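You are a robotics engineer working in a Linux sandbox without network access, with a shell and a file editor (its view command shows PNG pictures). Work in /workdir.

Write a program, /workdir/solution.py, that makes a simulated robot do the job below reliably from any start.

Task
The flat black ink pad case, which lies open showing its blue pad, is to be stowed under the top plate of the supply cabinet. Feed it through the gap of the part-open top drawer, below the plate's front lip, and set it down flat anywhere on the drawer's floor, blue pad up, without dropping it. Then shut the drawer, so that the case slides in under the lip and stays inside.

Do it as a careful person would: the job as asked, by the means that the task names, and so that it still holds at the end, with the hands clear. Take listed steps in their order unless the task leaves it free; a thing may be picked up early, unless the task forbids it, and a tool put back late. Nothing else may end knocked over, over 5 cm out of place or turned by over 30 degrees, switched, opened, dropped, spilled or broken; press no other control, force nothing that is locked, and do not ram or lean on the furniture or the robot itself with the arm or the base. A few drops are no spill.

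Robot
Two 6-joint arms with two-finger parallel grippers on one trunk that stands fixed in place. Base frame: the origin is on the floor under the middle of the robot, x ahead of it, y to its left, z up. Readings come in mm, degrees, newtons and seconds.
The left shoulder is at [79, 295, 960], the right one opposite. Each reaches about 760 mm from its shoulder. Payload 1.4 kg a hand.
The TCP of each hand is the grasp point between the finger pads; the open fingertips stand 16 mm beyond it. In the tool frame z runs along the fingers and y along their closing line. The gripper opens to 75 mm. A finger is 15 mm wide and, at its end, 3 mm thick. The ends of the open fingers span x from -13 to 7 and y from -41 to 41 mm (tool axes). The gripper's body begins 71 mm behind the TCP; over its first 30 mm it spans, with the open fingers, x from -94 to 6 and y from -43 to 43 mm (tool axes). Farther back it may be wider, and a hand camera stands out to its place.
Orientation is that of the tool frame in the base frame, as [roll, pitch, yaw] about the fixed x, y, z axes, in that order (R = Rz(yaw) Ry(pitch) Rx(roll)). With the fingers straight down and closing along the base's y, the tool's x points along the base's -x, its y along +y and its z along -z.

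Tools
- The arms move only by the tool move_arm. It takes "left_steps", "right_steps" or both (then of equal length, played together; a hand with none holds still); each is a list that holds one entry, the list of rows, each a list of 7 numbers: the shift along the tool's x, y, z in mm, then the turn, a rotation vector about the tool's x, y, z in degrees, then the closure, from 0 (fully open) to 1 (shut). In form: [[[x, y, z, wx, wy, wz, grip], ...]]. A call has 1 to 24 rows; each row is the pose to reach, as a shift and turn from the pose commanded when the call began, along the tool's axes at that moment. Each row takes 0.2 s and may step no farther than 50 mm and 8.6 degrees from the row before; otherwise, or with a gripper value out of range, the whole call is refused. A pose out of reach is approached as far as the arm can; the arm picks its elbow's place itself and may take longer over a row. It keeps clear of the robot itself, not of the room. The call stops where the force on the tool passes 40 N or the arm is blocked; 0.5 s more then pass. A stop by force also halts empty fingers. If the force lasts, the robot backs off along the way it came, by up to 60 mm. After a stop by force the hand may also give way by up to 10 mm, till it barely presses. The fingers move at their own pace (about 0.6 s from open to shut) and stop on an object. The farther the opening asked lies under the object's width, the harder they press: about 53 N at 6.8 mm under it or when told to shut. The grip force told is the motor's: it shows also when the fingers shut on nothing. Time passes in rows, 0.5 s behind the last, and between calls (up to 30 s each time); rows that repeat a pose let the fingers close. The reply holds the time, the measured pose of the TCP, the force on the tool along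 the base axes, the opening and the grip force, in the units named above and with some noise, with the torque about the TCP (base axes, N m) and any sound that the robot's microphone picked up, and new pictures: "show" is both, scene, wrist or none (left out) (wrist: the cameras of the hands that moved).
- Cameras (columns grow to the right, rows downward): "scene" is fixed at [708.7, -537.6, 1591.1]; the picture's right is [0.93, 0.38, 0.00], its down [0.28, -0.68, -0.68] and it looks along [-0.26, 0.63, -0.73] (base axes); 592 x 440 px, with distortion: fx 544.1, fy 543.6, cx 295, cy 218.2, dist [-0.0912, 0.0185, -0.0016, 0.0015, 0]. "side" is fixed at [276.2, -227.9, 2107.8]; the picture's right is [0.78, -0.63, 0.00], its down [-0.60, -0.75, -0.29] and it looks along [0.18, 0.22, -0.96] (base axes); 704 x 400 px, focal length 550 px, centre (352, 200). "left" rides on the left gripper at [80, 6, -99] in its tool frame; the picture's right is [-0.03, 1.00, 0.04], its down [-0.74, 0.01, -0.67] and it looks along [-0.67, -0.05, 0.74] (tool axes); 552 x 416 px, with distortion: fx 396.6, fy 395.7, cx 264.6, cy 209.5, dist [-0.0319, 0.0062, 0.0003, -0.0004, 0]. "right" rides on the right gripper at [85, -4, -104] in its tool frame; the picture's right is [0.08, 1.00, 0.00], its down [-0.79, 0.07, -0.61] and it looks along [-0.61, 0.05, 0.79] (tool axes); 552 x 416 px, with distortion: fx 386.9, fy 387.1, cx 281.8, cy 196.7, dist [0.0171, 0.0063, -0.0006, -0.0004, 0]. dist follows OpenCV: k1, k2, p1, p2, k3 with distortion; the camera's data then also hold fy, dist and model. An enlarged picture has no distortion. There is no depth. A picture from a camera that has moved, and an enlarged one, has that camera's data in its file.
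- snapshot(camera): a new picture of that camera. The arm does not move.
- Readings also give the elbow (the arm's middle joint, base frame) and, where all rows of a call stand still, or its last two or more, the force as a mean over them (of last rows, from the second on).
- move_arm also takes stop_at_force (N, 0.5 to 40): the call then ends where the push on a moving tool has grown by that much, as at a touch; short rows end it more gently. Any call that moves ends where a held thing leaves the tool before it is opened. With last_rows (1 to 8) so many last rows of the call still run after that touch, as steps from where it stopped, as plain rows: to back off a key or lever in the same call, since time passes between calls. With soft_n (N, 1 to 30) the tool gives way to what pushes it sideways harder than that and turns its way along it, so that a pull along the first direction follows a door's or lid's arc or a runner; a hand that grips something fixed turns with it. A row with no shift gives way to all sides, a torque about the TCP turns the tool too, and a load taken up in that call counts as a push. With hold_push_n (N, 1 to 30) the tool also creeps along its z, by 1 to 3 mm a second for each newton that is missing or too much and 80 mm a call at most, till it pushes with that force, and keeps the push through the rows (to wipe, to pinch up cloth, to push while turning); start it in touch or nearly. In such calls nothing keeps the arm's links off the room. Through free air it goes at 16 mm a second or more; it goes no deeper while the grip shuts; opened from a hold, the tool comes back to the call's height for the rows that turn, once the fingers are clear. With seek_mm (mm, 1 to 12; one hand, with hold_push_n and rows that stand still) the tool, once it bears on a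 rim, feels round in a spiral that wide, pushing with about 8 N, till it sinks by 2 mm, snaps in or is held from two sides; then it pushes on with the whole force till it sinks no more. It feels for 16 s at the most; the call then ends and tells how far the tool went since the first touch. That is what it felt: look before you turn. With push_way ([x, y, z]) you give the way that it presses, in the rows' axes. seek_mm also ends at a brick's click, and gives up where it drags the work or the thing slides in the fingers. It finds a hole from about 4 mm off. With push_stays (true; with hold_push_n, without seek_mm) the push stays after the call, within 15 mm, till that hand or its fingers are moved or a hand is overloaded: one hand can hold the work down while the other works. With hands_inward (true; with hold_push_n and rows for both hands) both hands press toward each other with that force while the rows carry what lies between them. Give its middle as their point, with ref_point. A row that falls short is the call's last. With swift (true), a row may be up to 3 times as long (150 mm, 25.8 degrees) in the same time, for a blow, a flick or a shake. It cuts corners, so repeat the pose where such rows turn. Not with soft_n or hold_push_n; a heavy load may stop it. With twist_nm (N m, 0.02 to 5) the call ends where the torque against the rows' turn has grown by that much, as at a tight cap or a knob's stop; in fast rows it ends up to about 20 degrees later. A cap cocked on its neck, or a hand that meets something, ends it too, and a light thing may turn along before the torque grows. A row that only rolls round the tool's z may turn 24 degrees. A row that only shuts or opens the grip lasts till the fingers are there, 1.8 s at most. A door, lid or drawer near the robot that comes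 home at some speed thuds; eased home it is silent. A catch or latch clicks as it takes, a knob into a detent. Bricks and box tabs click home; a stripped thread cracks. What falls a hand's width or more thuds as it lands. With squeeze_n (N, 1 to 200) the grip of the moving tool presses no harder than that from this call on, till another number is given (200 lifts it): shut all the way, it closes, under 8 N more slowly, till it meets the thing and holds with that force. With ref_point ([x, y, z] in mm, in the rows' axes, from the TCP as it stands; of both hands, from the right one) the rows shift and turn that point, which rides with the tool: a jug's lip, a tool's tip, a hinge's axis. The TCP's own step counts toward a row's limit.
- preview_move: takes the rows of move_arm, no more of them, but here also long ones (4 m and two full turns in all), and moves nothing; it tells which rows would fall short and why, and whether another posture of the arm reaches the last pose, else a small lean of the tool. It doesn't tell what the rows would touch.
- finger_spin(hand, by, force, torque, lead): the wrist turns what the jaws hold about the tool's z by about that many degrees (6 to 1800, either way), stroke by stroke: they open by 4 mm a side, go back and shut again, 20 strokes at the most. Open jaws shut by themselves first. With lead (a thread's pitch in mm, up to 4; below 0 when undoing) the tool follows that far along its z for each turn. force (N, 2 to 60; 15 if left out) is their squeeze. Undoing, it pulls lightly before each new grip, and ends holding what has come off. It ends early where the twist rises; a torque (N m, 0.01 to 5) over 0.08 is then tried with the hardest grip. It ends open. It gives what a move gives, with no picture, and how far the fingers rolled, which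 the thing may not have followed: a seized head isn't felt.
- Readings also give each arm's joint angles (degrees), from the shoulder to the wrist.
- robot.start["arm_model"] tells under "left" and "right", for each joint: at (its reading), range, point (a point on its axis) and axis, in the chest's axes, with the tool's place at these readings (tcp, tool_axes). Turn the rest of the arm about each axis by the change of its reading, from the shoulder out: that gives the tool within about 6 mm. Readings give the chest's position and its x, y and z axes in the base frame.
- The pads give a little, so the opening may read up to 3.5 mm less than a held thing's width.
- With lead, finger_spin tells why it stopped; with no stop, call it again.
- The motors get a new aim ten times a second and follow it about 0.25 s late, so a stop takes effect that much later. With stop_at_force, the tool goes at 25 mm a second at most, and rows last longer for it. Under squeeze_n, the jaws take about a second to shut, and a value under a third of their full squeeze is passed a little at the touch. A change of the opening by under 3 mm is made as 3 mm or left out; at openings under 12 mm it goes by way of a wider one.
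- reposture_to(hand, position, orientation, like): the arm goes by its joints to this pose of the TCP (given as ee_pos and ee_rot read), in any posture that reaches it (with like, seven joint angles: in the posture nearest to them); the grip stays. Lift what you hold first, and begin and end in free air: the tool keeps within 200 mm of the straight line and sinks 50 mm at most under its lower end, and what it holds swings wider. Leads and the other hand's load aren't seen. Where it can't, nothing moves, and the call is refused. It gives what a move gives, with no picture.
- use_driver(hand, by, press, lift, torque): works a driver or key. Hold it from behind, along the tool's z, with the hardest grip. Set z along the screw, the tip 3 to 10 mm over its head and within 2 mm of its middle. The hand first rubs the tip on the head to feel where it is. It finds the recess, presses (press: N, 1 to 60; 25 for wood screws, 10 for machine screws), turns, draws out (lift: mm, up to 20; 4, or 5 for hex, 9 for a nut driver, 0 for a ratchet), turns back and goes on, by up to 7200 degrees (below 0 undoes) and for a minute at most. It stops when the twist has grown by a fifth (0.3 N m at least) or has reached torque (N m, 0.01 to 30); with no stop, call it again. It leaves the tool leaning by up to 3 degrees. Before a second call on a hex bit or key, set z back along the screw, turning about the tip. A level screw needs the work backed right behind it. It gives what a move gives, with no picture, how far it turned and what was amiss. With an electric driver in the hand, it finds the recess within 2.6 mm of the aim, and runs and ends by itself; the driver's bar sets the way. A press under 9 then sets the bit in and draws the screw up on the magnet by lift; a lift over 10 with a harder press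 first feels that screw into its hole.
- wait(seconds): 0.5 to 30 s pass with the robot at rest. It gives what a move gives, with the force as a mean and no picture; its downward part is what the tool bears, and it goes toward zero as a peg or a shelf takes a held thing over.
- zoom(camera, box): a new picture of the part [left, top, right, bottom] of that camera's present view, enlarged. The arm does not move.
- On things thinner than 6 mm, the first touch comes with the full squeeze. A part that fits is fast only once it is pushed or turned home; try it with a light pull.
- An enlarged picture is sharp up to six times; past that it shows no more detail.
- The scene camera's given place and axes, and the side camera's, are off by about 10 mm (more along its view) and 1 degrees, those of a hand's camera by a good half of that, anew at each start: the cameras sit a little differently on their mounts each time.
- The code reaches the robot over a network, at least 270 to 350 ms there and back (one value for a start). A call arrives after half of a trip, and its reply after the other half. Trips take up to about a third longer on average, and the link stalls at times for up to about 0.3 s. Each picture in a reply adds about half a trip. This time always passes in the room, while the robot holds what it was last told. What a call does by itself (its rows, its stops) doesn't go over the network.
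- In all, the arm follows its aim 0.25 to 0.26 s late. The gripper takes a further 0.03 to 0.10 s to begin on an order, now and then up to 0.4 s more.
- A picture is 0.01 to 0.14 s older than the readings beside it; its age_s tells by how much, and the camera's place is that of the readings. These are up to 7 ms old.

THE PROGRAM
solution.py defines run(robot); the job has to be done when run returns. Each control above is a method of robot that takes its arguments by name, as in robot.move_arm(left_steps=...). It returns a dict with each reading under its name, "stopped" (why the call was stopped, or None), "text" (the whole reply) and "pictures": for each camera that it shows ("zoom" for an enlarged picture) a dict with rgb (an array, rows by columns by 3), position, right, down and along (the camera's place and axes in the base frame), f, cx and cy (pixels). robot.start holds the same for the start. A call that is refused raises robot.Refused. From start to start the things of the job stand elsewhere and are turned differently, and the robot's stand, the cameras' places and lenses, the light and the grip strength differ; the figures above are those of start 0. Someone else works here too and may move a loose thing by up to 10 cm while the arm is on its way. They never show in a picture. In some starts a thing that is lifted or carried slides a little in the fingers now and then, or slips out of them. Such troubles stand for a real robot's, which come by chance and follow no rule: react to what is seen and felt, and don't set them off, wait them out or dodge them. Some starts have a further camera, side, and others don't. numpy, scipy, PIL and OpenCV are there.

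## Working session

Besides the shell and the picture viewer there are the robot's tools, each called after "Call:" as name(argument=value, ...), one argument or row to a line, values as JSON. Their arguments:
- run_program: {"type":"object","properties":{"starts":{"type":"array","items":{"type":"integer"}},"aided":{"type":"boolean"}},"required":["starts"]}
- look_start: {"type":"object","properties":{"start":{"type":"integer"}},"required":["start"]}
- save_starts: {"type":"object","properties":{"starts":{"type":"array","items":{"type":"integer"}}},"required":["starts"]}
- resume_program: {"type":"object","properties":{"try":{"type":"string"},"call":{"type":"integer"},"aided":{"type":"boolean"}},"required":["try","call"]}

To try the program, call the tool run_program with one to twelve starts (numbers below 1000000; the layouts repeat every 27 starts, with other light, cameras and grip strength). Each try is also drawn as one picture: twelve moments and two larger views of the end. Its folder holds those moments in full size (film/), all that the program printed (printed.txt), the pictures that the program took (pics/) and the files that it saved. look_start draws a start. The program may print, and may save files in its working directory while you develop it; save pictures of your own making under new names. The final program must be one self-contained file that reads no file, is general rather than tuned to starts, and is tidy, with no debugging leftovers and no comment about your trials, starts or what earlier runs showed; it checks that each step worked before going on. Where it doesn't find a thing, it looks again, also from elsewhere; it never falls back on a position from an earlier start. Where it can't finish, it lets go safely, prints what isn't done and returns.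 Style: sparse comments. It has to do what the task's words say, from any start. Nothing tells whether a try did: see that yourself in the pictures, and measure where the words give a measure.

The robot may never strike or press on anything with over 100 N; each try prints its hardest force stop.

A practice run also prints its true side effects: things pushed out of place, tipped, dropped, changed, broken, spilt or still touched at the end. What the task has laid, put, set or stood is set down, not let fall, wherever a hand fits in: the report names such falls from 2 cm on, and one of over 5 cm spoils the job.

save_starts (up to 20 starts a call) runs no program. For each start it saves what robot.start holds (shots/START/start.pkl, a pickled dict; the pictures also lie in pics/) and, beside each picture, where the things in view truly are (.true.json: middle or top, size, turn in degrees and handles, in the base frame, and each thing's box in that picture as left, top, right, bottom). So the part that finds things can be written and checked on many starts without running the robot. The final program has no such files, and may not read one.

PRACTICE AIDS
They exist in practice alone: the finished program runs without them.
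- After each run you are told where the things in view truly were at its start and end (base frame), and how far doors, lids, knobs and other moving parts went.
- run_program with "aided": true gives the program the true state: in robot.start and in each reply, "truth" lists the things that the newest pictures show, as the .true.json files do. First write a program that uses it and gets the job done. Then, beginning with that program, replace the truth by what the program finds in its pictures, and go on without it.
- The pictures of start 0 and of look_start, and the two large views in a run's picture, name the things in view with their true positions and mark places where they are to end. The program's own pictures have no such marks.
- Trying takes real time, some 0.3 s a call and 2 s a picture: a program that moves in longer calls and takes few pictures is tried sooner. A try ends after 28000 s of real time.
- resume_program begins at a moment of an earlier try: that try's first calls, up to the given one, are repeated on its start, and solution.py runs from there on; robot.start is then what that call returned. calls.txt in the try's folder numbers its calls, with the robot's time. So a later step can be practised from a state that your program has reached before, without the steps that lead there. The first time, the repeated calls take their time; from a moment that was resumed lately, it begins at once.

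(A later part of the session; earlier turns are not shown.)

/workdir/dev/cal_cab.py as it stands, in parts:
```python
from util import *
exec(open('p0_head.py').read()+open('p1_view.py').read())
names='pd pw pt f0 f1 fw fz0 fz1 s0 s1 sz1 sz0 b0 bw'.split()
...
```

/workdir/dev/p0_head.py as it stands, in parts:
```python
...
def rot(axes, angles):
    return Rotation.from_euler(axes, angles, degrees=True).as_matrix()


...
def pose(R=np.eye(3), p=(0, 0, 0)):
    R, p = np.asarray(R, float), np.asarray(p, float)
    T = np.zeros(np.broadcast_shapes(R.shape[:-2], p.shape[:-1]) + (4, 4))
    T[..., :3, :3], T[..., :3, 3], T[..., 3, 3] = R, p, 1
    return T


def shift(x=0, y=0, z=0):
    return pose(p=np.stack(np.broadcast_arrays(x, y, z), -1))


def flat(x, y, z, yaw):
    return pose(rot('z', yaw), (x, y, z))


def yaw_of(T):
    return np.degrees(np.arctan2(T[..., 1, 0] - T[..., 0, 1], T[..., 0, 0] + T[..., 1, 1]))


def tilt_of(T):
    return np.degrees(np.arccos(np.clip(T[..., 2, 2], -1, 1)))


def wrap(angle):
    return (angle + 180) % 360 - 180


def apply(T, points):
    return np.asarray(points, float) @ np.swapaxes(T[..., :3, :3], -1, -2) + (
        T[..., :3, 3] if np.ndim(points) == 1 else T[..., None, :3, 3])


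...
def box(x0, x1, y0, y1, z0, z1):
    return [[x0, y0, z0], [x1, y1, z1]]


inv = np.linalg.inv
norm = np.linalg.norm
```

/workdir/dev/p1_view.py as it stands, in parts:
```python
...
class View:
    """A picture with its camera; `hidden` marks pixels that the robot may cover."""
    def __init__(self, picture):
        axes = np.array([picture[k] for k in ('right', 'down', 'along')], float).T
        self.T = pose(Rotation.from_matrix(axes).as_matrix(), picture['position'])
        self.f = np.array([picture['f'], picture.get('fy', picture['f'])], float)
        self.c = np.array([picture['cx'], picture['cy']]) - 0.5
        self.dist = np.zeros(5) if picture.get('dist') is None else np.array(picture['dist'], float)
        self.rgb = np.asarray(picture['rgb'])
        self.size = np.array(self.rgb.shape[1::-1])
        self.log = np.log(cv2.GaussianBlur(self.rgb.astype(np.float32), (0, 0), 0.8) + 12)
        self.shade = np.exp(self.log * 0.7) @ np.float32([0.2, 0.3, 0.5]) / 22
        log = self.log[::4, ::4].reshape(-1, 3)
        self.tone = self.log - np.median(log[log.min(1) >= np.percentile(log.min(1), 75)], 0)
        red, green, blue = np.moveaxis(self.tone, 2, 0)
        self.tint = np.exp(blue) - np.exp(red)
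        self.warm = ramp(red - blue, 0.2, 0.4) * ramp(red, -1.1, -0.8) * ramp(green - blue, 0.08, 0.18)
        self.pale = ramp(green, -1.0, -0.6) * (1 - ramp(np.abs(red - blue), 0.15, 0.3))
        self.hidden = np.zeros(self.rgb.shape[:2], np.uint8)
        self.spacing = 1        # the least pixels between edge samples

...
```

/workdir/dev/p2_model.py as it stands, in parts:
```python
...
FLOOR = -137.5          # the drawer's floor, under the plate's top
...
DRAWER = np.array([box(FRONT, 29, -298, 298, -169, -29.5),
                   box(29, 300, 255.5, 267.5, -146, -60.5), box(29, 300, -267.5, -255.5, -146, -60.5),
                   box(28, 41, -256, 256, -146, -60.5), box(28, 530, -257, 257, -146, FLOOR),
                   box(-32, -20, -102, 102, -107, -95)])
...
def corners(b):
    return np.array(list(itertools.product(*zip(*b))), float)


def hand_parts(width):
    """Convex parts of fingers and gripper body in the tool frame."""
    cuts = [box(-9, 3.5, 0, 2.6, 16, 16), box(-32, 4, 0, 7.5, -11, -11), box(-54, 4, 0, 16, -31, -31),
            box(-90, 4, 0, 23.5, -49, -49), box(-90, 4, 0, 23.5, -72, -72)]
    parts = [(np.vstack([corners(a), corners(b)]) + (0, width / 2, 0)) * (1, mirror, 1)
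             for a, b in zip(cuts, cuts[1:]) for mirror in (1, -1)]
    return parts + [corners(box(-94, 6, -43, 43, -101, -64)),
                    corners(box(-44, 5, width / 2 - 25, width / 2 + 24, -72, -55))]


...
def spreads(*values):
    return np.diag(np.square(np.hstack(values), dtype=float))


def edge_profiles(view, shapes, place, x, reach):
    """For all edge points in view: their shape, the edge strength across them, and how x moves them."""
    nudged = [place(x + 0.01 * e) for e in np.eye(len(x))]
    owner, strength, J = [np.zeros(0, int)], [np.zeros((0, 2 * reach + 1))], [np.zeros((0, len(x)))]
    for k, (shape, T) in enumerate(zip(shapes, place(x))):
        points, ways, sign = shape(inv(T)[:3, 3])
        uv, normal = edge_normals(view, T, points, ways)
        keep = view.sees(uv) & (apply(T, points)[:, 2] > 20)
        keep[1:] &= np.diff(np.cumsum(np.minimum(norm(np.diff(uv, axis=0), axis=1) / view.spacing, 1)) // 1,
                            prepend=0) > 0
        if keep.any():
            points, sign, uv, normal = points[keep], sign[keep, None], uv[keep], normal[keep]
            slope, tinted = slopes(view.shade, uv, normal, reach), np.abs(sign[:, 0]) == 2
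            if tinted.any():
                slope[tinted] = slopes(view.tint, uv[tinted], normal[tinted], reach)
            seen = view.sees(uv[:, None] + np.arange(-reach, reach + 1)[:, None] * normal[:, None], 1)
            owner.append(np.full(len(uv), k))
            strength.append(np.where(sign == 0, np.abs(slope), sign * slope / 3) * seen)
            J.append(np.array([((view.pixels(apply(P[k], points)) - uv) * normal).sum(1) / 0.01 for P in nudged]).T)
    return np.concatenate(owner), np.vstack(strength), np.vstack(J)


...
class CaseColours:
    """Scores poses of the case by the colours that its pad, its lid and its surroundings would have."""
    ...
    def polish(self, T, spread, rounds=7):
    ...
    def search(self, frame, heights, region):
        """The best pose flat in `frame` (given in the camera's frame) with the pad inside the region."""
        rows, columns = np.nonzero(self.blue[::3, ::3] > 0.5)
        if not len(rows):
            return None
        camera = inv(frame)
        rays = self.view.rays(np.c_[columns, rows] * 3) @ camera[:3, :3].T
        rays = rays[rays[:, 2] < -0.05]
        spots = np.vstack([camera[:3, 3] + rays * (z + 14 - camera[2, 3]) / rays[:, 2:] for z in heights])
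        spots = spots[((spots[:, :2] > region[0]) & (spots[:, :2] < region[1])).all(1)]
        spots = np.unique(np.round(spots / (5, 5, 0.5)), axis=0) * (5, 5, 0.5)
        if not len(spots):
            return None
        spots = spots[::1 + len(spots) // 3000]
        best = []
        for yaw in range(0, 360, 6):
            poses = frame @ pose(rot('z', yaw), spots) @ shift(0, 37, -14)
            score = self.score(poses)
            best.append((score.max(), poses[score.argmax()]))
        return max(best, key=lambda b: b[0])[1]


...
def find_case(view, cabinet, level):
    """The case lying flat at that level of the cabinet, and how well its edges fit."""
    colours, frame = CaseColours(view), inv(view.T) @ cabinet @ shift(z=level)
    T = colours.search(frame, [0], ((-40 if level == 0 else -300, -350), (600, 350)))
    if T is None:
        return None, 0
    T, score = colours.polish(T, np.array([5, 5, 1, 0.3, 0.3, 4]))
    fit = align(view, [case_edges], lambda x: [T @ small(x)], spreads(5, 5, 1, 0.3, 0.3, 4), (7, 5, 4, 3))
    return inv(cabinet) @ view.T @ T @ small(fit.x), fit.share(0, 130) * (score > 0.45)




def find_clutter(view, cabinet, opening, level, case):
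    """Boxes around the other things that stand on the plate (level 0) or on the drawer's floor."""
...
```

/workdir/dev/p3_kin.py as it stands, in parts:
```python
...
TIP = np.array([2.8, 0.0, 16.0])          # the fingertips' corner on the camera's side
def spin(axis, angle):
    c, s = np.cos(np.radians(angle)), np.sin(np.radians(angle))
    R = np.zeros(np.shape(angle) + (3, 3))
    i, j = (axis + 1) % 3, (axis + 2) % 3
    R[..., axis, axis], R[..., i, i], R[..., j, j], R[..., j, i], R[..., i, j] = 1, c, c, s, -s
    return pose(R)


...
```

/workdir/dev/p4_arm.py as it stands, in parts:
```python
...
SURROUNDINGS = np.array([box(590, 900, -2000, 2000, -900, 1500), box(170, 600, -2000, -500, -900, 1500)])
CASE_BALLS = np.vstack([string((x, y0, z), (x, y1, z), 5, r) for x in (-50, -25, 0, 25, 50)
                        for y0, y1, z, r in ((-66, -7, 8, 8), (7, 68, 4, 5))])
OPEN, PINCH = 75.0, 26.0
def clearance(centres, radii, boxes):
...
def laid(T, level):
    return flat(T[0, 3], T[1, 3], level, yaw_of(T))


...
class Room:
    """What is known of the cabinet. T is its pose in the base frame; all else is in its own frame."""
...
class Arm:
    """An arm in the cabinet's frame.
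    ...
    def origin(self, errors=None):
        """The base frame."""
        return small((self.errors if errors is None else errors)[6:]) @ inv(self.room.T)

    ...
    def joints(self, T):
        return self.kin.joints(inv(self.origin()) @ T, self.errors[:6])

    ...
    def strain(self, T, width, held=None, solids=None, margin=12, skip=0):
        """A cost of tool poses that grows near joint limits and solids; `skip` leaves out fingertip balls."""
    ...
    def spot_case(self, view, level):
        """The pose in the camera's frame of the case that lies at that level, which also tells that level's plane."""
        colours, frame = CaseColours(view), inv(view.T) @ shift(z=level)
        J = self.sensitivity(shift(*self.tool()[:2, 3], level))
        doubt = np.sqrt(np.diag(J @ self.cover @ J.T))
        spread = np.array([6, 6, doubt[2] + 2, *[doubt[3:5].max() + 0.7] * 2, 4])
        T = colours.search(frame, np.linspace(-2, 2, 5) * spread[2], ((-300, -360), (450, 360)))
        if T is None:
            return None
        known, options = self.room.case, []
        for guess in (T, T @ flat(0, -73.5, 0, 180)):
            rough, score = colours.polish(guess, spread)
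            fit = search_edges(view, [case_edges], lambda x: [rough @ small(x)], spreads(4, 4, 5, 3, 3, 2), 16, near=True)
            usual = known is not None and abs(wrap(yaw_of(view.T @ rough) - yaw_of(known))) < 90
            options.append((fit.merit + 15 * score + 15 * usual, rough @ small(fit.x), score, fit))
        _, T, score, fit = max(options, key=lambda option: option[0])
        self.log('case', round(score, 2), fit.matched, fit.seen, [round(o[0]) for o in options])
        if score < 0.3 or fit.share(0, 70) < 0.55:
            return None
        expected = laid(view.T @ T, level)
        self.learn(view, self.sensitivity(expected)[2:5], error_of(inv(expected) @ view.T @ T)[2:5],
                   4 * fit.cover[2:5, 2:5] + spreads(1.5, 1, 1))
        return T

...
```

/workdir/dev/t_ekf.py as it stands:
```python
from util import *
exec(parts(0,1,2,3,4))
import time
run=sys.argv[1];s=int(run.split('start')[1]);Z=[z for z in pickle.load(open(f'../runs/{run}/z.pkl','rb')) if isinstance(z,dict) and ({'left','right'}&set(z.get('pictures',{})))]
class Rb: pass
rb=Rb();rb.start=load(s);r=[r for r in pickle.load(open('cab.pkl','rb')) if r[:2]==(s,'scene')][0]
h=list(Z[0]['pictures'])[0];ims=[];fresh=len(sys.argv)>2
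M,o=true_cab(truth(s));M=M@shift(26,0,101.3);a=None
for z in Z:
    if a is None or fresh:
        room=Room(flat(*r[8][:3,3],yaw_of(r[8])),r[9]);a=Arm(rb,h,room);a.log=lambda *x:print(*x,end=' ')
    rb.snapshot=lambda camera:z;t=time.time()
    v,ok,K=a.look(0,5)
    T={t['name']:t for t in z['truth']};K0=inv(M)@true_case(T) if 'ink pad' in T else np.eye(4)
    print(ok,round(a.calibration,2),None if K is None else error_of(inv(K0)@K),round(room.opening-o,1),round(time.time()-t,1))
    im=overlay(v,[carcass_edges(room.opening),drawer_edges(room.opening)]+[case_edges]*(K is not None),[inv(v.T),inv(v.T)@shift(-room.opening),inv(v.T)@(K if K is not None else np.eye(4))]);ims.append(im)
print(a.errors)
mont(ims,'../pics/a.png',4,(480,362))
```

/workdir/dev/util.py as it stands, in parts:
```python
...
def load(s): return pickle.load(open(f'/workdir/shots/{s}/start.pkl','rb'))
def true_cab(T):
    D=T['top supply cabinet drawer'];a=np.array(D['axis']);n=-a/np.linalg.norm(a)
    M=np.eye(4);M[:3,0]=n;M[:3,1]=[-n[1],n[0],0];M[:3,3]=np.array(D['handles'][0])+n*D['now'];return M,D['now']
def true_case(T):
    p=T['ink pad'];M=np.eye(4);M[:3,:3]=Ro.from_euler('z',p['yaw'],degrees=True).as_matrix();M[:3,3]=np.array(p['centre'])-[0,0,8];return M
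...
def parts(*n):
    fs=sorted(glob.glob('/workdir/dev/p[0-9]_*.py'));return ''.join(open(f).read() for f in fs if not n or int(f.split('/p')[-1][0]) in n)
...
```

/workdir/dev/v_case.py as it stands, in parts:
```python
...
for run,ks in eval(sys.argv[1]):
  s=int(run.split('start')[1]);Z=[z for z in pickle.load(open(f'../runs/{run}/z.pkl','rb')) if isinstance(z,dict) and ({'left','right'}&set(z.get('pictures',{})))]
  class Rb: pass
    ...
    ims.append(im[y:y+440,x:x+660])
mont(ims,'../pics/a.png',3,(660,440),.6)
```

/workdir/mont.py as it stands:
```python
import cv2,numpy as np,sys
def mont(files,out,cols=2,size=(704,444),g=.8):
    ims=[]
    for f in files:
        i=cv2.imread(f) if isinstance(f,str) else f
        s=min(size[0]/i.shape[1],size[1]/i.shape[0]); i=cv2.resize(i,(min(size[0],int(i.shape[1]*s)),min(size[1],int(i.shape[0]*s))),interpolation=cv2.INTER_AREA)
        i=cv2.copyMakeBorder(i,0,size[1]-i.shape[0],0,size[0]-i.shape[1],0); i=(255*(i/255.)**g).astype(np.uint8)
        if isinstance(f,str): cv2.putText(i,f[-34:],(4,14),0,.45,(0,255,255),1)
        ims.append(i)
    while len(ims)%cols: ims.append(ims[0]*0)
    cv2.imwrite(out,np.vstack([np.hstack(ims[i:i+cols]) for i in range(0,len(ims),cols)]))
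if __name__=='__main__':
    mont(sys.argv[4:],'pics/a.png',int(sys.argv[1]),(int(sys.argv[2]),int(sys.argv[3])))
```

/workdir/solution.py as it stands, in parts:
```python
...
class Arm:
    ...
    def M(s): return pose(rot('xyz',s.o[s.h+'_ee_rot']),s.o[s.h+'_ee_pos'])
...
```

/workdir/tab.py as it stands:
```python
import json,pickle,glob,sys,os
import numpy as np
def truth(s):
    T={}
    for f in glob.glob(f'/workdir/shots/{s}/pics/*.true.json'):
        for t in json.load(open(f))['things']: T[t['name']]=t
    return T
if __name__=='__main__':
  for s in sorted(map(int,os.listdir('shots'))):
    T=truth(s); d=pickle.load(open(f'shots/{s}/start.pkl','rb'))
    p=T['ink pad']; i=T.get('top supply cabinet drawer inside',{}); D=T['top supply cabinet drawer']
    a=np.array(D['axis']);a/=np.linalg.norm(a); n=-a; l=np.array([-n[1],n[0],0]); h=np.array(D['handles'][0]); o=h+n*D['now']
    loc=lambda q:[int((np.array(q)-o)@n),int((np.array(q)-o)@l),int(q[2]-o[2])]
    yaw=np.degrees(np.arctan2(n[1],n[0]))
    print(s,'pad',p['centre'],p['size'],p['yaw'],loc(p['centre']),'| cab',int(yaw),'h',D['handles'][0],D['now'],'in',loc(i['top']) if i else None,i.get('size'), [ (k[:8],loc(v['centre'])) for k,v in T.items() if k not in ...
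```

View /workdir/pics/a.png

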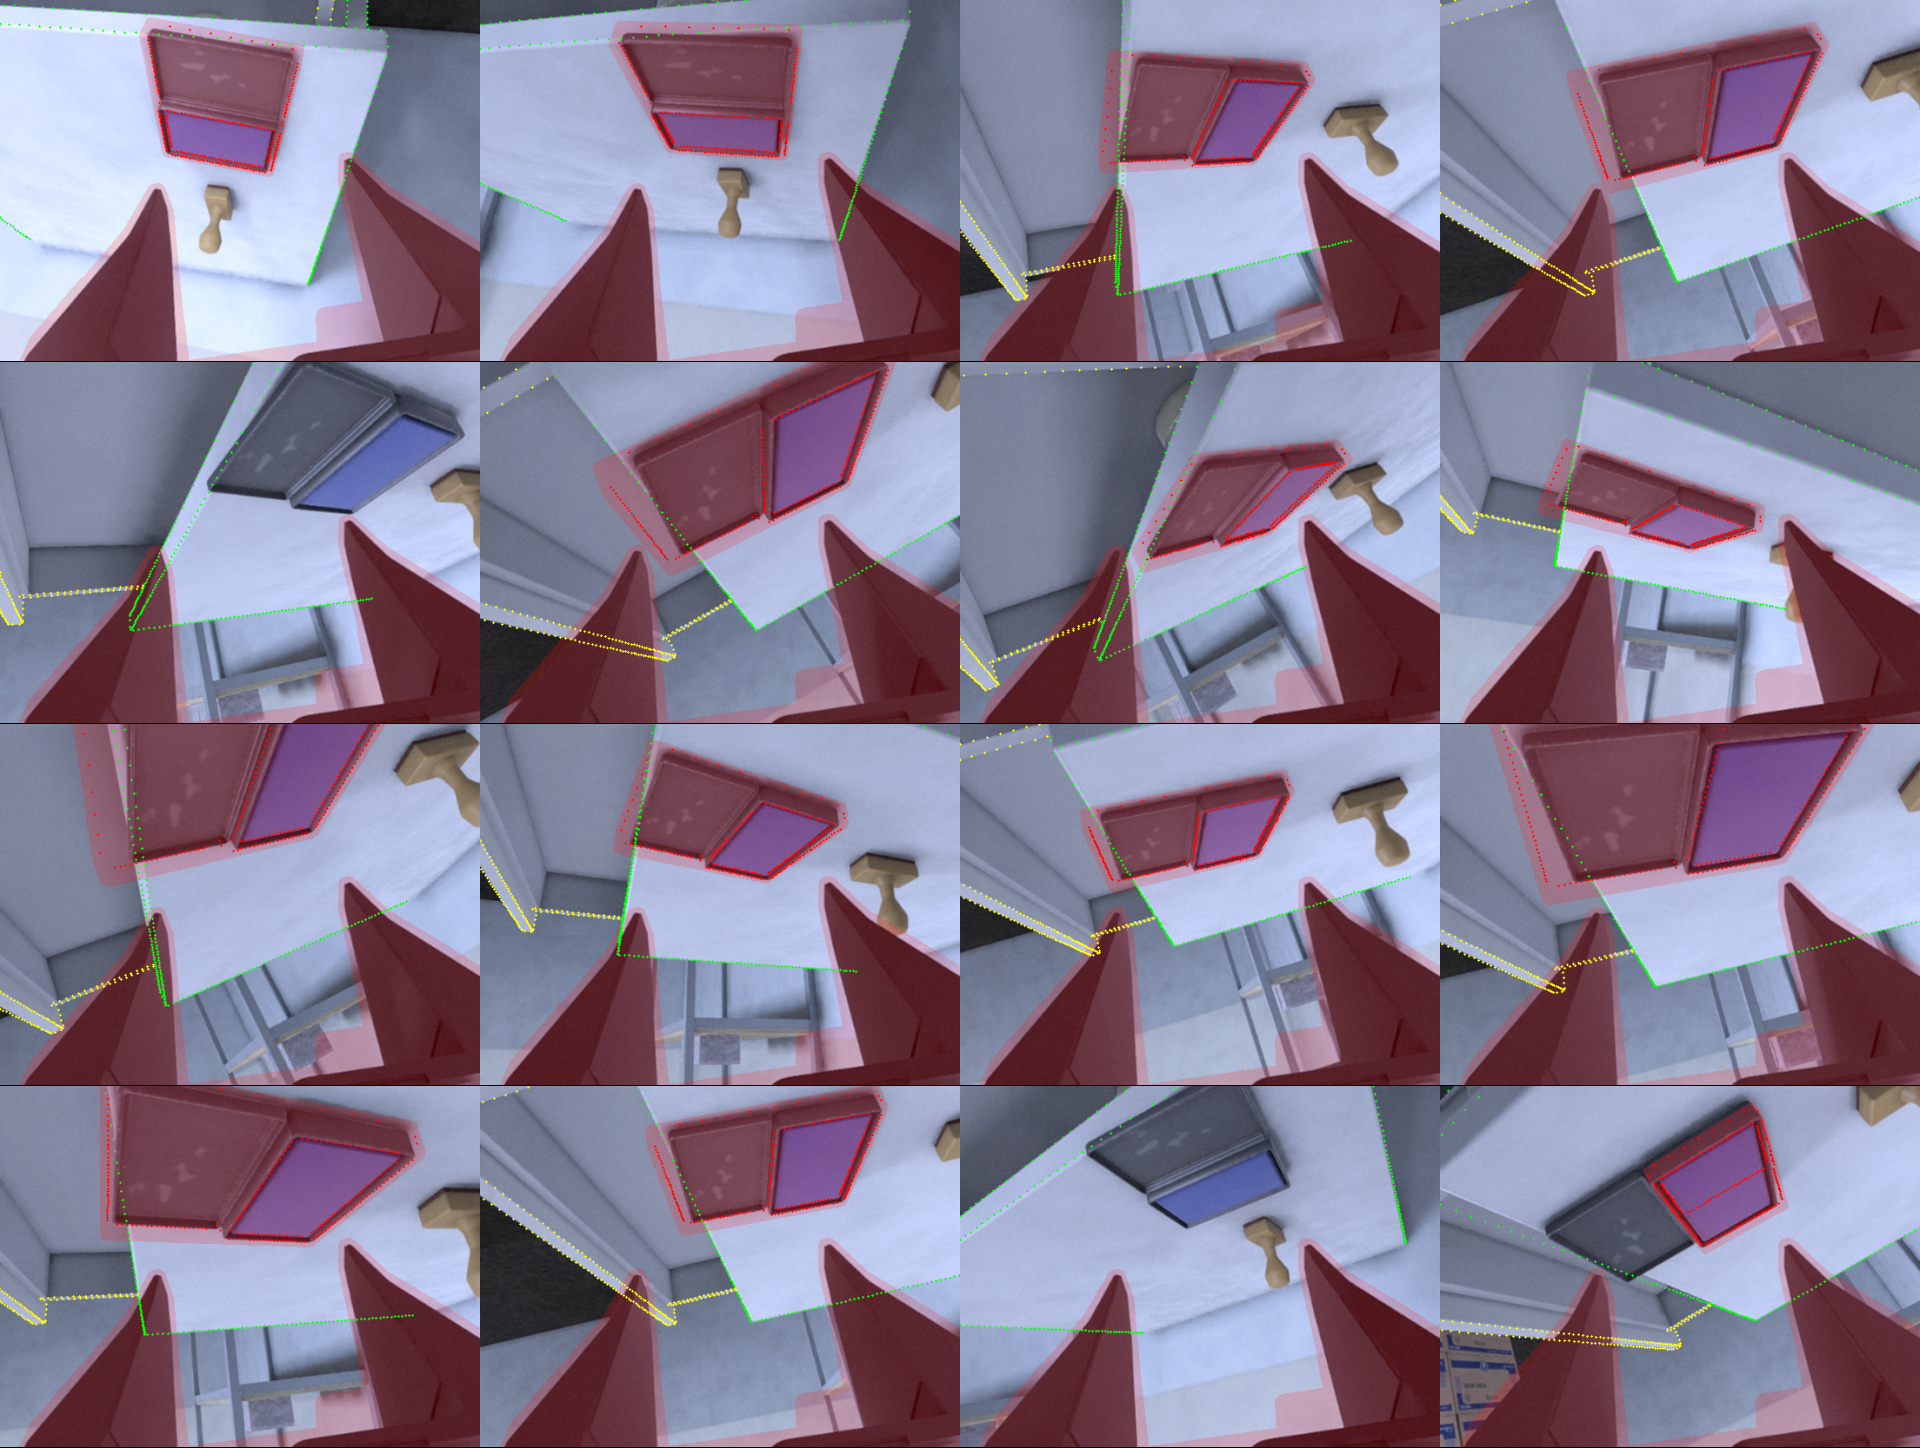

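```bash
cd /workdir/dev && python3 - <<'EOF'
s=open('p1_view.py').read()
s=s.replace("self.tint = np.exp(blue) - np.exp(red)","self.tint = (np.exp(blue) - np.exp(red)) * 0.7")
open('p1_view.py','w').write(s)
s=open('p2_model.py').read()
s=s.replace("sign * slope / 3","sign * slope / 4")
s=s.replace('''        """The best pose flat in `frame` (given in the camera's frame) with the pad inside the region."""''','''        """The likeliest poses flat in `frame` (given in the camera's frame) with the pad inside the region."""''')
s=s.replace("""        if not len(rows):
            return None""","""        if not len(rows):
            return []""").replace("""        if not len(spots):
            return None""","""        if not len(spots):
            return []""")
s=s.replace("""        spots = spots[::1 + len(spots) // 3000]
        best = []""","""        spots = np.random.default_rng(0).permutation(spots)[:3000]
        scores, best = np.zeros(60), []""")
s=s.replace("""        for yaw in range(0, 360, 6):
            poses = frame @ pose(rot('z', yaw), spots) @ shift(0, 37, -14)
            score = self.score(poses)
            best.append((score.max(), poses[score.argmax()]))
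        return max(best, key=lambda b: b[0])[1]
""","""        for k in range(60):
            poses = frame @ pose(rot('z', 6 * k), spots) @ shift(0, 37, -14)
            score = self.score(poses)
            scores[k] = score.max()
            best.append(poses[score.argmax()])
        peaks = scores == ndimage.maximum_filter1d(scores, 13, mode='wrap')
        return [best[k] for k in np.argsort(-scores) if peaks[k]][:4]
""")
s=s.replace("""    T = colours.search(frame, [0], ((-40 if level == 0 else -300, -350), (600, 350)))
    if T is None:
        return None, 0
    T, score = colours.polish(T,""","""    guesses = colours.search(frame, [0], ((-40 if level == 0 else -300, -350), (600, 350)))
    if not guesses:
        return None, 0
    T, score = colours.polish(guesses[0],""")
open('p2_model.py','w').write(s)
s=open('p4_arm.py').read()
s=s.replace("""        T = colours.search(frame, np.linspace(-2, 2, 5) * spread[2], ((-300, -360), (450, 360)))
        if T is None:
            return None
""","""        guesses = colours.search(frame, np.linspace(-1.5, 1.5, 5) * spread[2], ((-300, -360), (450, 360)))
        if not guesses:
            return None
""").replace("for guess in (T, T @ flat(0, -73.5, 0, 180)):","for guess in guesses:").replace("spreads(4, 4, 5, 3, 3, 2), 16, near=True","spreads(8, 8, 8, 3, 3, 3), 25, near=True").replace("15 * score + 15 * usual","30 * score + 15 * usual").replace("yaw_of(known))) < 90","yaw_of(known))) < 45")
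open('p4_arm.py','w').write(s)
EOF
export OMP_NUM_THREADS=1 OPENBLAS_NUM_THREADS=1; python3 t_ekf.py 014_start16 f | sed 's/cabinet//' | cut -c1-160 & python3 t_ekf.py 014_start8 f > /tmp/o; wait; echo; sed 's/cabinet//' /tmp/o | cut -c1-160
```

```text
case 1.14 [105] [116] [102, 95, 27, 17]  [48  0] [48  0] [-0.  -4.8 -1.3 -0.3 -0.8  1.6  0. ] 0.6  True 0.94 [36.9  9.2 -0.   0.7  1.6  2. ] 1.0 2.3
case 1.56 [83] [95] [101, 81, 7, 44]  [126   0] [126   1] [29.2  6.6  0.2 -0.2 -0.1  0.3 -0. ] 3.1  True 1.0 [ 0.4 -1.9 -0.1  0.2  0.2  0.5] 1.0 2.2
case 1.69 [109] [120] [123, 107, 47, 2]  [77 24] [78 24] [31.3 -3.8 -2.  -0.  -0.5  1.3 -0. ] 4.3  True 1.0 [-0.7  5.6  0.7  0.2  0.7  1.2] 1.0 2.3
case 1.64 [114] [123] [125, 108, 41, 49]  [36  0] [38  0] [-0.7 -1.6 -1.9 -0.1 -0.5  0.8  0. ] 0.3  True 0.81 [27.   8.4  0.8  0.   0.7  1.4] 1.0 2.2
case 1.38 [112] [120] [112, 115, 49, 3]  [26  0] [27  0] [-0.8  0.1 -1.5 -0.  -0.4  0.8  0. ] 0.3  False 0.93 [29.1 11.   0.3  0.1  0.   2. ] 1.0 2.2
case 1.62 [100] [107] [116, 88, 24, 46]  [21  0] [21  0] [-1.1  4.3 -0.4  0.3 -0.1  0.4  0. ] 0.1  False 0.95 [27.7 12.   0.1  0.1 -0.1  1.5] 1.0 2.2
case 1.57 [116] [123] [125, 113, 42, 28]  [82 17] [82 17] [32.8 -4.2 -1.8 -0.1 -0.5  1.1 -0. ] 4.2  True 1.0 [-1.6  4.   0.6  0.2  0.7  1.1] 1.0 2.2
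case 1.64 [123] [130] [119, 132, 62, 15]  [71 38] [71 38] [28.6 -3.5 -0.8  0.2 -0.   0.8  0.6] 3.5  True 1.0 [-2.6  5.4  0.8  0.  -0.   0.5] 1.5 2.4
case 1.7 [109] [124] [122, 113, 56, 65]  [80 21] [118  21] [28.7 -2.3 -1.8 -0.  -0.5  0.8 -0. ] 3.2  True 1.0 [1.2 6.5 0.5 0.2 0.5 1.7] 1.0 2.4
case 1.18 [91] [111] [85, 54, 67, 1]  [20  0] [20  0] [ 0.7 -2.6 -2.5 -0.2 -0.8  1.1  0. ] 0.4  False 1.0 [34.5  8.7  0.5  0.2  1.5  3. ] 1.0 2.3
case 1.65 [119] [135] [128, 116, 57, 18]  [106  12] [106  12] [27.8 -1.7  0.6 -0.3 -0.1  1.  -0. ] 3.7  True 1.0 [-1.5  3.6 -0.6  0.4  0.1  0.7] 1.0 2.3
case 1.65 [118] [127] [129, 109, 55, 2]  [33  0] [33  0] [-0.7 -1.2 -1.1 -0.1 -0.3  0.6  0. ] 0.1  True 1.0 [29.2  8.5  0.6  0.1  0.4  1.1] 1.0 2.2
case 1.45 [132] [148] [124, 131, 57, 44]  [85 65] [85 66] [30.1 -3.9 -3.3  0.3 -0.5  0.5  0.2] 3.6  True 1.0 [   0.9  -69.3    2.2   -1.1   -0.4 -178.3] 1.2 2.1
case 1.39 [121] [126] [123, 109, -5, 0]  [64 50] [64 52] [22.6 -1.6 -0.2  0.2  0.1  0.6  2.1] 2.3  True 0.93 [-2.1  5.2  0.5  0.  -0.3  0.3] 3.0 2.1
case 1.61 [128] [139] [133, 125, 42, 61]  [77 25] [78 25] [28.7 -2.8 -1.3 -0.  -0.2  1.2 -0. ] 3.7  True 1.0 [-2.5  4.3  0.7  0.2  0.2  0.7] 1.0 2.0
case 1.61 [107] [112] [120, 95, 32, 56]  [61  1] [69  1] [21.4 -1.4 -0.9 -0.1 -0.3  1.  -0. ] 2.2  True 0.92 [4.7 4.  0.3 0.1 0.4 1.3] 1.0 2.0
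[  0.6  -0.1   0.4   0.5   0.3   1.  -15.9   0.7  -0.2  -0.   -0.2  -0.6]

case 1.19 [108] [123] [105, 76, 36, 48]  [124   2] [153   2] [-2.3  2.   2.2 -0.3  0.6  0.7  0. ] 0.4  True 1.0 [ -0.4 -15.3   0.5  -0.5  -0.1  -0.1] 2.0 2.3
case 1.37 [115] [122] [119, 34, 90, 30]  [146   0] [149   0] [11.9  3.2  2.1 -0.4  0.6  0.4  0. ] 0.9  True 1.0 [-3.9  0.6  0.7 -0.6 -0.3  0.5] 2.0 2.2
case 1.57 [108] [115] [120, 1, 86, 37]  [71 56] [74 58] [16.6 -2.1  1.8 -0.   0.6  1.   0.6] 1.0  True 0.99 [-1.3  1.1 -0.1 -0.2  0.1 -0.2] 2.6 2.5
case 1.7 [117] [131] [128, 83, 23]  [72 76] [72 76] [16.3 -1.   0.7 -0.2  0.3  0.8 -0.7] 0.7  True 0.97 [-2.   1.7  0.9  0.2 -0.1 -0.2] 1.2 2.2
case 1.38 [143] [159] [136, 101, 44, 35]  [86 64] [86 66] [10.  -7.   3.8 -0.6  1.   0.7  0.3] 1.7  True 0.95 [ 1.2  1.7 -0.  -0.7 -0.7  1. ] 2.3 2.4
case 1.65 [144] [151] [147, 92, 38, 37]  [ 71 103] [ 71 103] [14.2  1.   0.6 -0.1  0.4  0.7 -1. ] 0.6  True 0.94 [-1.9  2.1  0.7  0.1 -0.  -0.2] 0.9 2.3
case 1.5 [98] [120] [107, 69, 43]  [100  87] [101  88] [11.6  3.7  0.4 -0.1  0.2  0.6 -0.4] 0.3  True 0.9 [-0.1  1.5  1.4  0.6 -0.1 -1.1] 1.6 2.0
case 1.62 [85] [105] [102, 72]  [170  59] [181  60] [16.5  5.8  0.7  0.1  0.3  0.3 -2.2] 1.0  True 0.98 [ 0.2  5.3  0.6  0.2 -0.1 -0.3] -0.2 1.9
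case 1.22 [119] [121] [116, 80, 51, 42]  [61 48] [82 50] [  6.7 -11.3   6.6  -1.4   1.1   1.   -2.7] 1.9  True 1.0 [-0.6 -2.  -0.5 -0.9 -2.   1.9] -0.7 2.6
case 1.67 [99] [116] [113, 80, 34, 31]  [74 77] [81 80] [16.2 -2.3  0.8 -0.2  0.4  0.7 -1.3] 0.8  True 0.98 [ 0.2  2.5  1.7  0.2 -0.5 -0. ] 0.7 2.6
case 1.67 [103] [111] [119, 81, 34, 41]  [84 96] [88 96] [16.4  0.5  0.1  0.1  0.3  0.5 -0.8] 0.7  True 0.99 [-1.7  2.2  0.9  0.2 -0.  -0.4] 1.2 2.1
case 1.55 [148] [169] [142, 108, 45, 47]  [60 46] [60 46] [13.1 -2.2  0.6 -0.1  0.2  0.4 -1.3] 0.6  True 0.89 [-3.   2.2  0.6  0.1 -0.1 -0.2] 0.7 2.3
case 1.6 [149] [155] [150, 99, 41, 38]  [46 65] [46 67] [15.4 -0.4  0.9 -0.1  0.4  0.7 -0.6] 0.7  True 1.0 [-2.3  2.   0.5 -0.1 -0.   0.2] 1.3 2.3
case 1.68 [109] [135] [118, 91, 22]  [ 55 118] [ 55 119] [17.3 -1.9  0.5 -0.   0.4  0.7 -0.6] 0.8  True 0.94 [-2.2  1.9  0.7  0.1 -0.1 -0.2] 1.4 2.0
case 1.5 [119] [129] [125, 83, 31, 39]  [119   0] [120   0] [10.6  0.2  2.9 -0.6  0.5  0.5  0. ] 0.6  True 1.0 [-3.6  0.8  0.4 -0.4 -0.4  0.5] 2.0 2.2
case 1.67 [131] [137] [139, 81, 51, 53]  [83 95] [93 96] [15.7 -1.3  0.1  0.1  0.4  0.8 -0.6] 0.7  True 0.93 [-1.7  2.4  0.7 -0.2 -0.  -0.1] 1.4 2.4
[-0.5  0.5  0.8  0.  -0.3  0.9 -7.3  2.5 -7.4 -0.1 -0.1  0.2]
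```

```bash
cd /workdir/dev && python3 - <<'EOF'
from util import *
exec(parts(0,1,2,3,4))
Z=[z for z in pickle.load(open(f'../runs/014_start16/z.pkl','rb')) if isinstance(z,dict) and ({'left','right'}&set(z.get('pictures',{})))]
ims=[]
for k in(2,4,12):
    v=View(Z[k]['pictures']['right']);c=CaseColours(v);ims+=[v.rgb[...,::-1],np.repeat(((c.maps[1]+1)*180).astype(np.uint8)[...,None],3,2)]
mont(ims[::2]+ims[1::2],'../pics/a.png',3,(480,362),1)
EOF
```

```text
(no output)
```

View /workdir/pics/a.png

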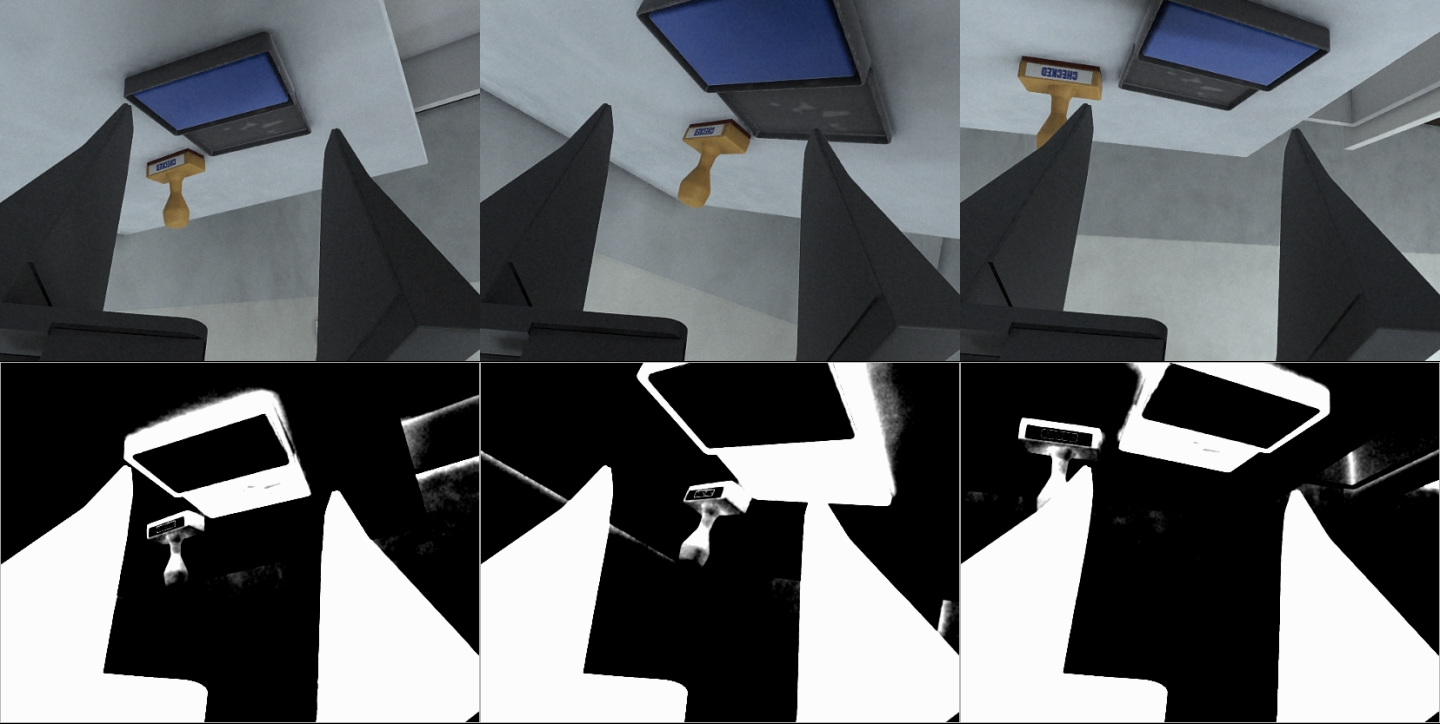

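```bash
cd /workdir/dev && python3 - <<'EOF'
s=open('p2_model.py').read()
s=s.replace("corners(box(-44, 5, width / 2 - 25, width / 2 + 24, -72, -55))","corners(box(-44, 6, -62, 62, -72, -55))")
open('p2_model.py','w').write(s)
s=open('p4_arm.py').read()
s=s.replace("30 * score + 15 * usual","60 * score + 30 * usual")
open('p4_arm.py','w').write(s)
EOF
cat > p5_plan.py <<'EOF'


# ---------------------------------------------------------------- planning

def combos(*values):
    return [v.ravel() for v in np.meshgrid(*values, indexing='ij')]


def pointing(heading, lean, roll=0):
    """The tool leaning from straight down toward the heading, with the camera under it unless rolled."""
    return spin(2, heading) @ spin(1, 180 - np.asarray(lean)) @ spin(2, roll)


def pinches():
    """Tool poses in the case frame that pinch a wall of the lid, one finger inside it, and their costs."""
    walls = [(x, y, 90, price) for x in (-54, 54) for y, price in ((24, 0), (48, 0.8))]
    walls += [(x, 70.5, 0, price) for x, price in ((0, 0.8), (-28, 1.3), (28, 1.3))]
    options = [(shift(x, y, 2) @ pointing(heading + flip, lean) @ shift(*-TIP), price + ((lean - 18) / 30) ** 2)
               for x, y, heading, price in walls for flip in (0, 180) for lean in (3, 12, 21, 29, 36, 41, 50, 60)]
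    return [np.array(column) for column in zip(*options)]


PINCHES, PINCH_COSTS = pinches()


def best_spot(arm, held):
    """The tool pose that sets the case on the drawer's floor, with the hand in the gap, and its cost."""
    pinch = apply(inv(held), TIP)
    across = held[1, :2] * np.sign(held[1, :2] @ -pinch[:2])
    x, y, yaw = combos(np.linspace(75 - arm.room.opening, -46, 9), np.arange(-200, 201, 25), (-14, -7, 0, 7, 14))
    cases = shift(x, y, FLOOR) @ spin(2, yaw - np.degrees(np.arctan2(across[1], across[0]))) @ shift(*-pinch[:2])
    solids = np.array([b for b in arm.room.solids() if b[1, 2] != FLOOR])
    tools = cases @ inv(held)
    cost = arm.strain(tools, 14, held, solids, 14) + (yaw / 25) ** 2 + (y / 400) ** 2
    k = cost.argmin()
    return tools[k], cost[k] + arm.strain(tools[k:k + 1], 14, solids=DRAWER[4:5] - (300, 0, 0), skip=8)[0]


def way_in(arm, held, spot):
    """Tool poses from above the gap down to the spot, tipping the case under the lip as needed, and their cost."""
    tip = apply(spot, TIP)
    heights, xs, tilts = np.linspace(36 - tip[2], 20, 16), np.arange(-114, 19, 6), np.arange(0, 36, 5)
    z, x, tilt = combos(heights, xs, tilts)
    poses = (shift(*tip) @ shift(x, 0, z) @ spin(1, tilt) @ shift(*-tip) @ spot).reshape(len(heights), -1, 4, 4)
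    cost = arm.strain(poses, 2, held, margin=14) + (tilt.reshape(len(heights), -1) / 90) ** 2
    x, tilt = combos(xs, tilts)
    jump = ((x - x[:, None]) / 40) ** 2 + ((tilt - tilt[:, None]) / 25) ** 2
    jump[(np.abs(x - x[:, None]) > 18) | (np.abs(tilt - tilt[:, None]) > 5)] = np.inf
    total, choices = np.where((x == 0) & (tilt == 0), cost[-1], np.inf), []
    for level in cost[-2::-1]:
        choices.append((jump + total).argmin(1))
        total = level + (jump + total).min(1)
    states = [total.argmin()]
    for choice in choices[::-1]:
        states.append(choice[states[-1]])
    levels = np.arange(len(heights))
    return poses[levels, states], cost[levels, states].max() if total.min() < np.inf else np.inf


def pinch_costs(arm, cases):
    """The cost of each pinch, from 30 mm above it down, for each of these poses of the case."""
    tools = cases[:, None] @ PINCHES
    cost = arm.strain(tools, PINCH, skip=8)
    return cost + np.exp(np.minimum((2 - arm.joints(shift(z=30) @ tools)[1]) / 2, 9))


@dataclass
class Plan:
    """Take the case with this pinch; to the drawer, or first to a handier place on the plate."""
    cost: float
    arm: Arm
    pinch: np.ndarray
    stopover: np.ndarray = None


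def make_plan(arms, room):
    x, y, yaw = combos((65, 95, 125), np.arange(-220, 241, 46), np.arange(0, 360, 20))
    cases = np.concatenate([[room.case], shift(x, y) @ spin(2, yaw)])
    things = np.array([*SURROUNDINGS, *room.clutter[0]])
    free = clearance(apply(cases, CASE_BALLS[:, :3]), CASE_BALLS[:, 3], things) > 25
    free[0] = True
    cases = cases[free]
    detour = (2.5 + norm(cases[:, :2, 3] - room.case[:2, 3], axis=1) / 400 + (cases[:, 0, 3] < 80) * 0.2
              + np.abs(wrap(yaw_of(cases) - yaw_of(room.case))) / 200)
    takes = np.array([pinch_costs(arm, cases) + PINCH_COSTS for arm in arms])
    takes += np.array([0 if arm.calibration else 0.6 for arm in arms])[:, None, None]
    spots = {(a, k): best_spot(arms[a], inv(PINCHES[k])) for a, k in zip(*np.nonzero(takes.min(1) < 30))}
    stows = np.full((len(arms), len(PINCHES)), np.inf)
    for key, (_, cost) in spots.items():
        stows[key] = cost
    moves = takes + takes[:, :1] - 1.5 * PINCH_COSTS
    first = np.r_[0, (moves.min((0, 2)) + detour)[1:]]
    while True:
        total = first[:, None] + takes + stows[:, None]
        a, c, k = np.unravel_index(total.argmin(), total.shape)
        if total.min() > 60:
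            return None
        if (a, k) not in spots:
            break
        stows[a, k] += way_in(arms[a], inv(PINCHES[k]), spots.pop((a, k))[0])[1]
    if c:
        a, k = np.unravel_index(moves[:, c].argmin(), stows.shape)
    return Plan(total.min(), arms[a], PINCHES[k], cases[c] if c else None)
EOF
cat > t_plan.py <<'EOF'
import os;os.environ['OMP_NUM_THREADS']=os.environ['OPENBLAS_NUM_THREADS']='1'
from util import *
exec(parts(0,1,2,3,4,5))
import time,multiprocessing as mp
cv2.setNumThreads(1)
R={r[:2]:r for r in pickle.load(open('cab.pkl','rb'))}
class Rb: pass
def setup(s):
    rb=Rb();rb.start=d=load(s);Tr=truth(s);M,o=true_cab(Tr);M=M@shift(26,0,101.3);room=Room(M,o);room.case=laid(inv(M)@true_case(Tr),0)
    v=View(d['pictures']['scene']);r=R[s,'scene']
    for lv in(0,FLOOR): room.clutter[lv]=find_clutter(v,r[8],r[9],lv,room.case)
    if 'roll of clear tape' in Tr:
        c=apply(inv(M),np.array(Tr['roll of clear tape']['centre']));room.clutter[FLOOR]+=[box(c[0]-54,c[0]+54,c[1]-54,c[1]+54,FLOOR,FLOOR+39)]
    return room,[Arm(rb,h,room) for h in('left','right')]
def one(s):
    room,arms=setup(s);t=time.time();p=make_plan(arms,room);t=time.time()-t
    d=min(norm(apply(a.origin(),a.kin.base)[:2]-room.case[:2,3]) for a in arms)
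    out=f'{s} yaw{yaw_of(room.T):.0f} o{room.opening:.0f} d{d:.0f} t{t:.0f} '
    if p is None: return 99,out+'NONE'
    tip=apply(p.pinch,TIP);out+=f'c{p.cost:.1f} {p.arm.hand[0]} {tip[0]:.0f},{tip[1]:.0f} L{180-tilt_of(p.pinch):.0f} '
    if p.stopover is not None: return p.cost,out+f'STOP {p.stopover[:2,3]}'
    sp,c=best_spot(p.arm,inv(p.pinch));w,c2=way_in(p.arm,inv(p.pinch),sp)
    return p.cost,out+f'{apply(sp,TIP)[:2].round()} {c:.1f} {c2:.1f} tilt{tilt_of(w@inv(p.pinch)).max():.0f}'
if __name__=='__main__':
    O=mp.Pool(2).map(one,eval(sys.argv[1]),1);th=float(sys.argv[2])
    for c,o in O:
        if c>th:print(o)
    print(np.percentile([c for c,o in O],[25,50,75,90]),sum('STOP' in o for c,o in O))
EOF
time python3 t_plan.py "range(24)" 0
```

```text
0 yaw45 o185 d596 t1 c1.4 l -54,24 L36 [-70.  25.] 0.1 0.3 tilt15
1 yaw48 o211 d459 t1 c2.1 l 54,24 L36 [-102.   -0.] 0.2 1.0 tilt25
2 yaw45 o201 d565 t1 c1.4 r -54,24 L36 [-86. -75.] 0.1 0.3 tilt10
3 yaw43 o199 d439 t1 c1.3 l -54,24 L36 [-75.   0.] 0.0 0.3 tilt35
4 yaw49 o168 d535 t1 c1.9 l -54,24 L36 [-64.   0.] 0.3 0.6 tilt15
5 yaw41 o195 d436 t1 c2.7 l 54,24 L36 [-92.  -0.] 0.2 1.5 tilt35
6 yaw48 o212 d460 t1 c2.6 l 54,24 L41 [-91. -25.] 0.4 0.3 tilt5
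7 yaw51 o185 d456 t1 c1.2 l -54,24 L29 [-70.  -0.] 0.1 0.3 tilt10
8 yaw44 o185 d601 t1 c5.1 l 28,70 L29 [-86. 200.] 2.6 0.4 tilt25
9 yaw44 o185 d556 t1 c2.0 l -54,24 L36 [-78.  25.] 0.5 0.5 tilt0
10 yaw46 o185 d592 t1 c6.9 l 54,24 L50 STOP [ 65. 102.]
11 yaw93 o175 d459 t1 c1.5 l -54,24 L36 [-66.   0.] 0.2 0.3 tilt25
12 yaw88 o196 d507 t1 c1.1 l 54,24 L29 [-74. -25.] 0.0 0.3 tilt10
13 yaw51 o219 d512 t1 c1.1 l -54,24 L29 [-95.  25.] 0.0 0.3 tilt0
14 yaw45 o175 d546 t2 c1.5 l -54,24 L29 [-66.  -0.] 0.2 0.6 tilt35
15 yaw47 o216 d547 t1 c2.7 l 54,24 L41 [-117.    0.] 0.7 0.3 tilt35
16 yaw-85 o199 d580 t1 c1.7 r -54,24 L41 [-75.   0.] 0.1 0.3 tilt10
17 yaw43 o204 d622 t1 c2.1 r -54,24 L41 [-88.   0.] 0.3 0.3 tilt10
18 yaw48 o185 d622 t1 c18.9 l -54,24 L41 STOP [ 95. 194.]
19 yaw3 o175 d684 t1 c12.5 r -54,24 L60 STOP [65. 10.]
20 yaw51 o151 d551 t2 c9.4 l -54,24 L29 STOP [ 95. 148.]
21 yaw-89 o212 d749 t1 NONE
22 yaw45 o213 d553 t1 c2.1 l 54,24 L41 [-92. -25.] 0.3 0.3 tilt5
23 yaw-89 o212 d582 t1 c5.4 r 54,24 L36 STOP [95. 56.]
[ 1.5  2.1  5.2 11.6] 5
real	0m13.303s
user	0m23.565s
sys	0m0.856s
```

```bash
cd /workdir/dev && sed -i 's|reshape(len(heights), -1) / 90) \*\* 2|reshape(len(heights), -1) / 55) ** 2|' p5_plan.py && time python3 t_plan.py "range(100)" 4
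```

```text
8 yaw44 o185 d601 t0 c5.1 l 28,70 L29 [-86. 200.] 2.6 0.4 tilt20
10 yaw46 o185 d592 t1 c6.9 l 54,24 L50 STOP [ 65. 102.]
18 yaw48 o185 d622 t1 c18.9 l -54,24 L41 STOP [ 95. 194.]
19 yaw3 o175 d684 t1 c12.5 r -54,24 L60 STOP [65. 10.]
20 yaw51 o151 d551 t2 c9.4 l -54,24 L29 STOP [ 95. 148.]
21 yaw-89 o212 d749 t1 NONE
23 yaw-89 o212 d582 t1 c5.4 r 54,24 L36 STOP [95. 56.]
29 yaw45 o185 d619 t1 c5.5 l 28,70 L41 [-70.  -0.] 0.2 0.4 tilt20
37 yaw46 o153 d635 t0 NONE
38 yaw-87 o206 d777 t1 NONE
39 yaw-47 o164 d910 t0 NONE
40 yaw6 o185 d725 t1 NONE
41 yaw-45 o220 d687 t1 c8.0 l -28,70 L60 STOP [  65. -220.]
44 yaw43 o166 d656 t1 c5.5 l 28,70 L41 [-68.  25.] 0.7 1.4 tilt20
45 yaw48 o185 d575 t1 c5.4 l -54,24 L36 STOP [ 95. 102.]
48 yaw-89 o218 d749 t1 NONE
50 yaw46 o185 d644 t1 c8.0 l -28,70 L41 STOP [ 95. 148.]
51 yaw47 o150 d525 t1 c5.8 l -54,24 L41 [-60.  25.] 1.7 2.8 tilt25
54 yaw-90 o185 d624 t1 c37.7 r -54,24 L41 [-70.   0.] 0.3 0.3 tilt10
59 yaw41 o158 d436 t1 c5.1 l 54,24 L41 [-69.   0.] 1.2 2.7 tilt25
61 yaw51 o154 d492 t1 c4.6 l -54,24 L41 [-62.   0.] 1.4 2.0 tilt25
63 yaw-46 o156 d813 t1 NONE
64 yaw46 o185 d592 t1 c7.0 l 54,24 L50 STOP [ 65. 102.]
69 yaw47 o185 d648 t0 NONE
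71 yaw43 o159 d656 t1 c5.8 l 28,70 L41 [-65.  25.] 1.0 1.7 tilt20
72 yaw48 o154 d649 t1 NONE
74 yaw51 o185 d551 t1 c5.8 l -54,24 L29 STOP [125. 240.]
75 yaw45 o185 d544 t1 c5.0 l 0,70 L36 [-102.   75.] 2.0 1.3 tilt20
76 yaw45 o185 d553 t1 c7.2 l -54,24 L36 STOP [ 95. 240.]
77 yaw-89 o206 d581 t1 c5.4 r 54,24 L36 STOP [95. 56.]
79 yaw39 o155 d518 t1 c4.1 l -54,24 L41 [-63.   0.] 1.1 1.8 tilt25
81 yaw45 o162 d666 t0 c7.1 l -54,48 L41 [-67.  50.] 0.9 3.8 tilt10
86 yaw-95 o220 d806 t1 NONE
89 yaw-91 o185 d731 t1 NONE
94 yaw6 o185 d725 t1 NONE
95 yaw-90 o222 d650 t1 NONE
96 yaw47 o172 d648 t0 NONE
97 yaw49 o185 d654 t1 NONE
99 yaw48 o150 d649 t1 NONE
[ 1.7  2.6  6.9 99. ] 12
real	0m45.829s
user	1m27.704s
sys	0m1.794s
```

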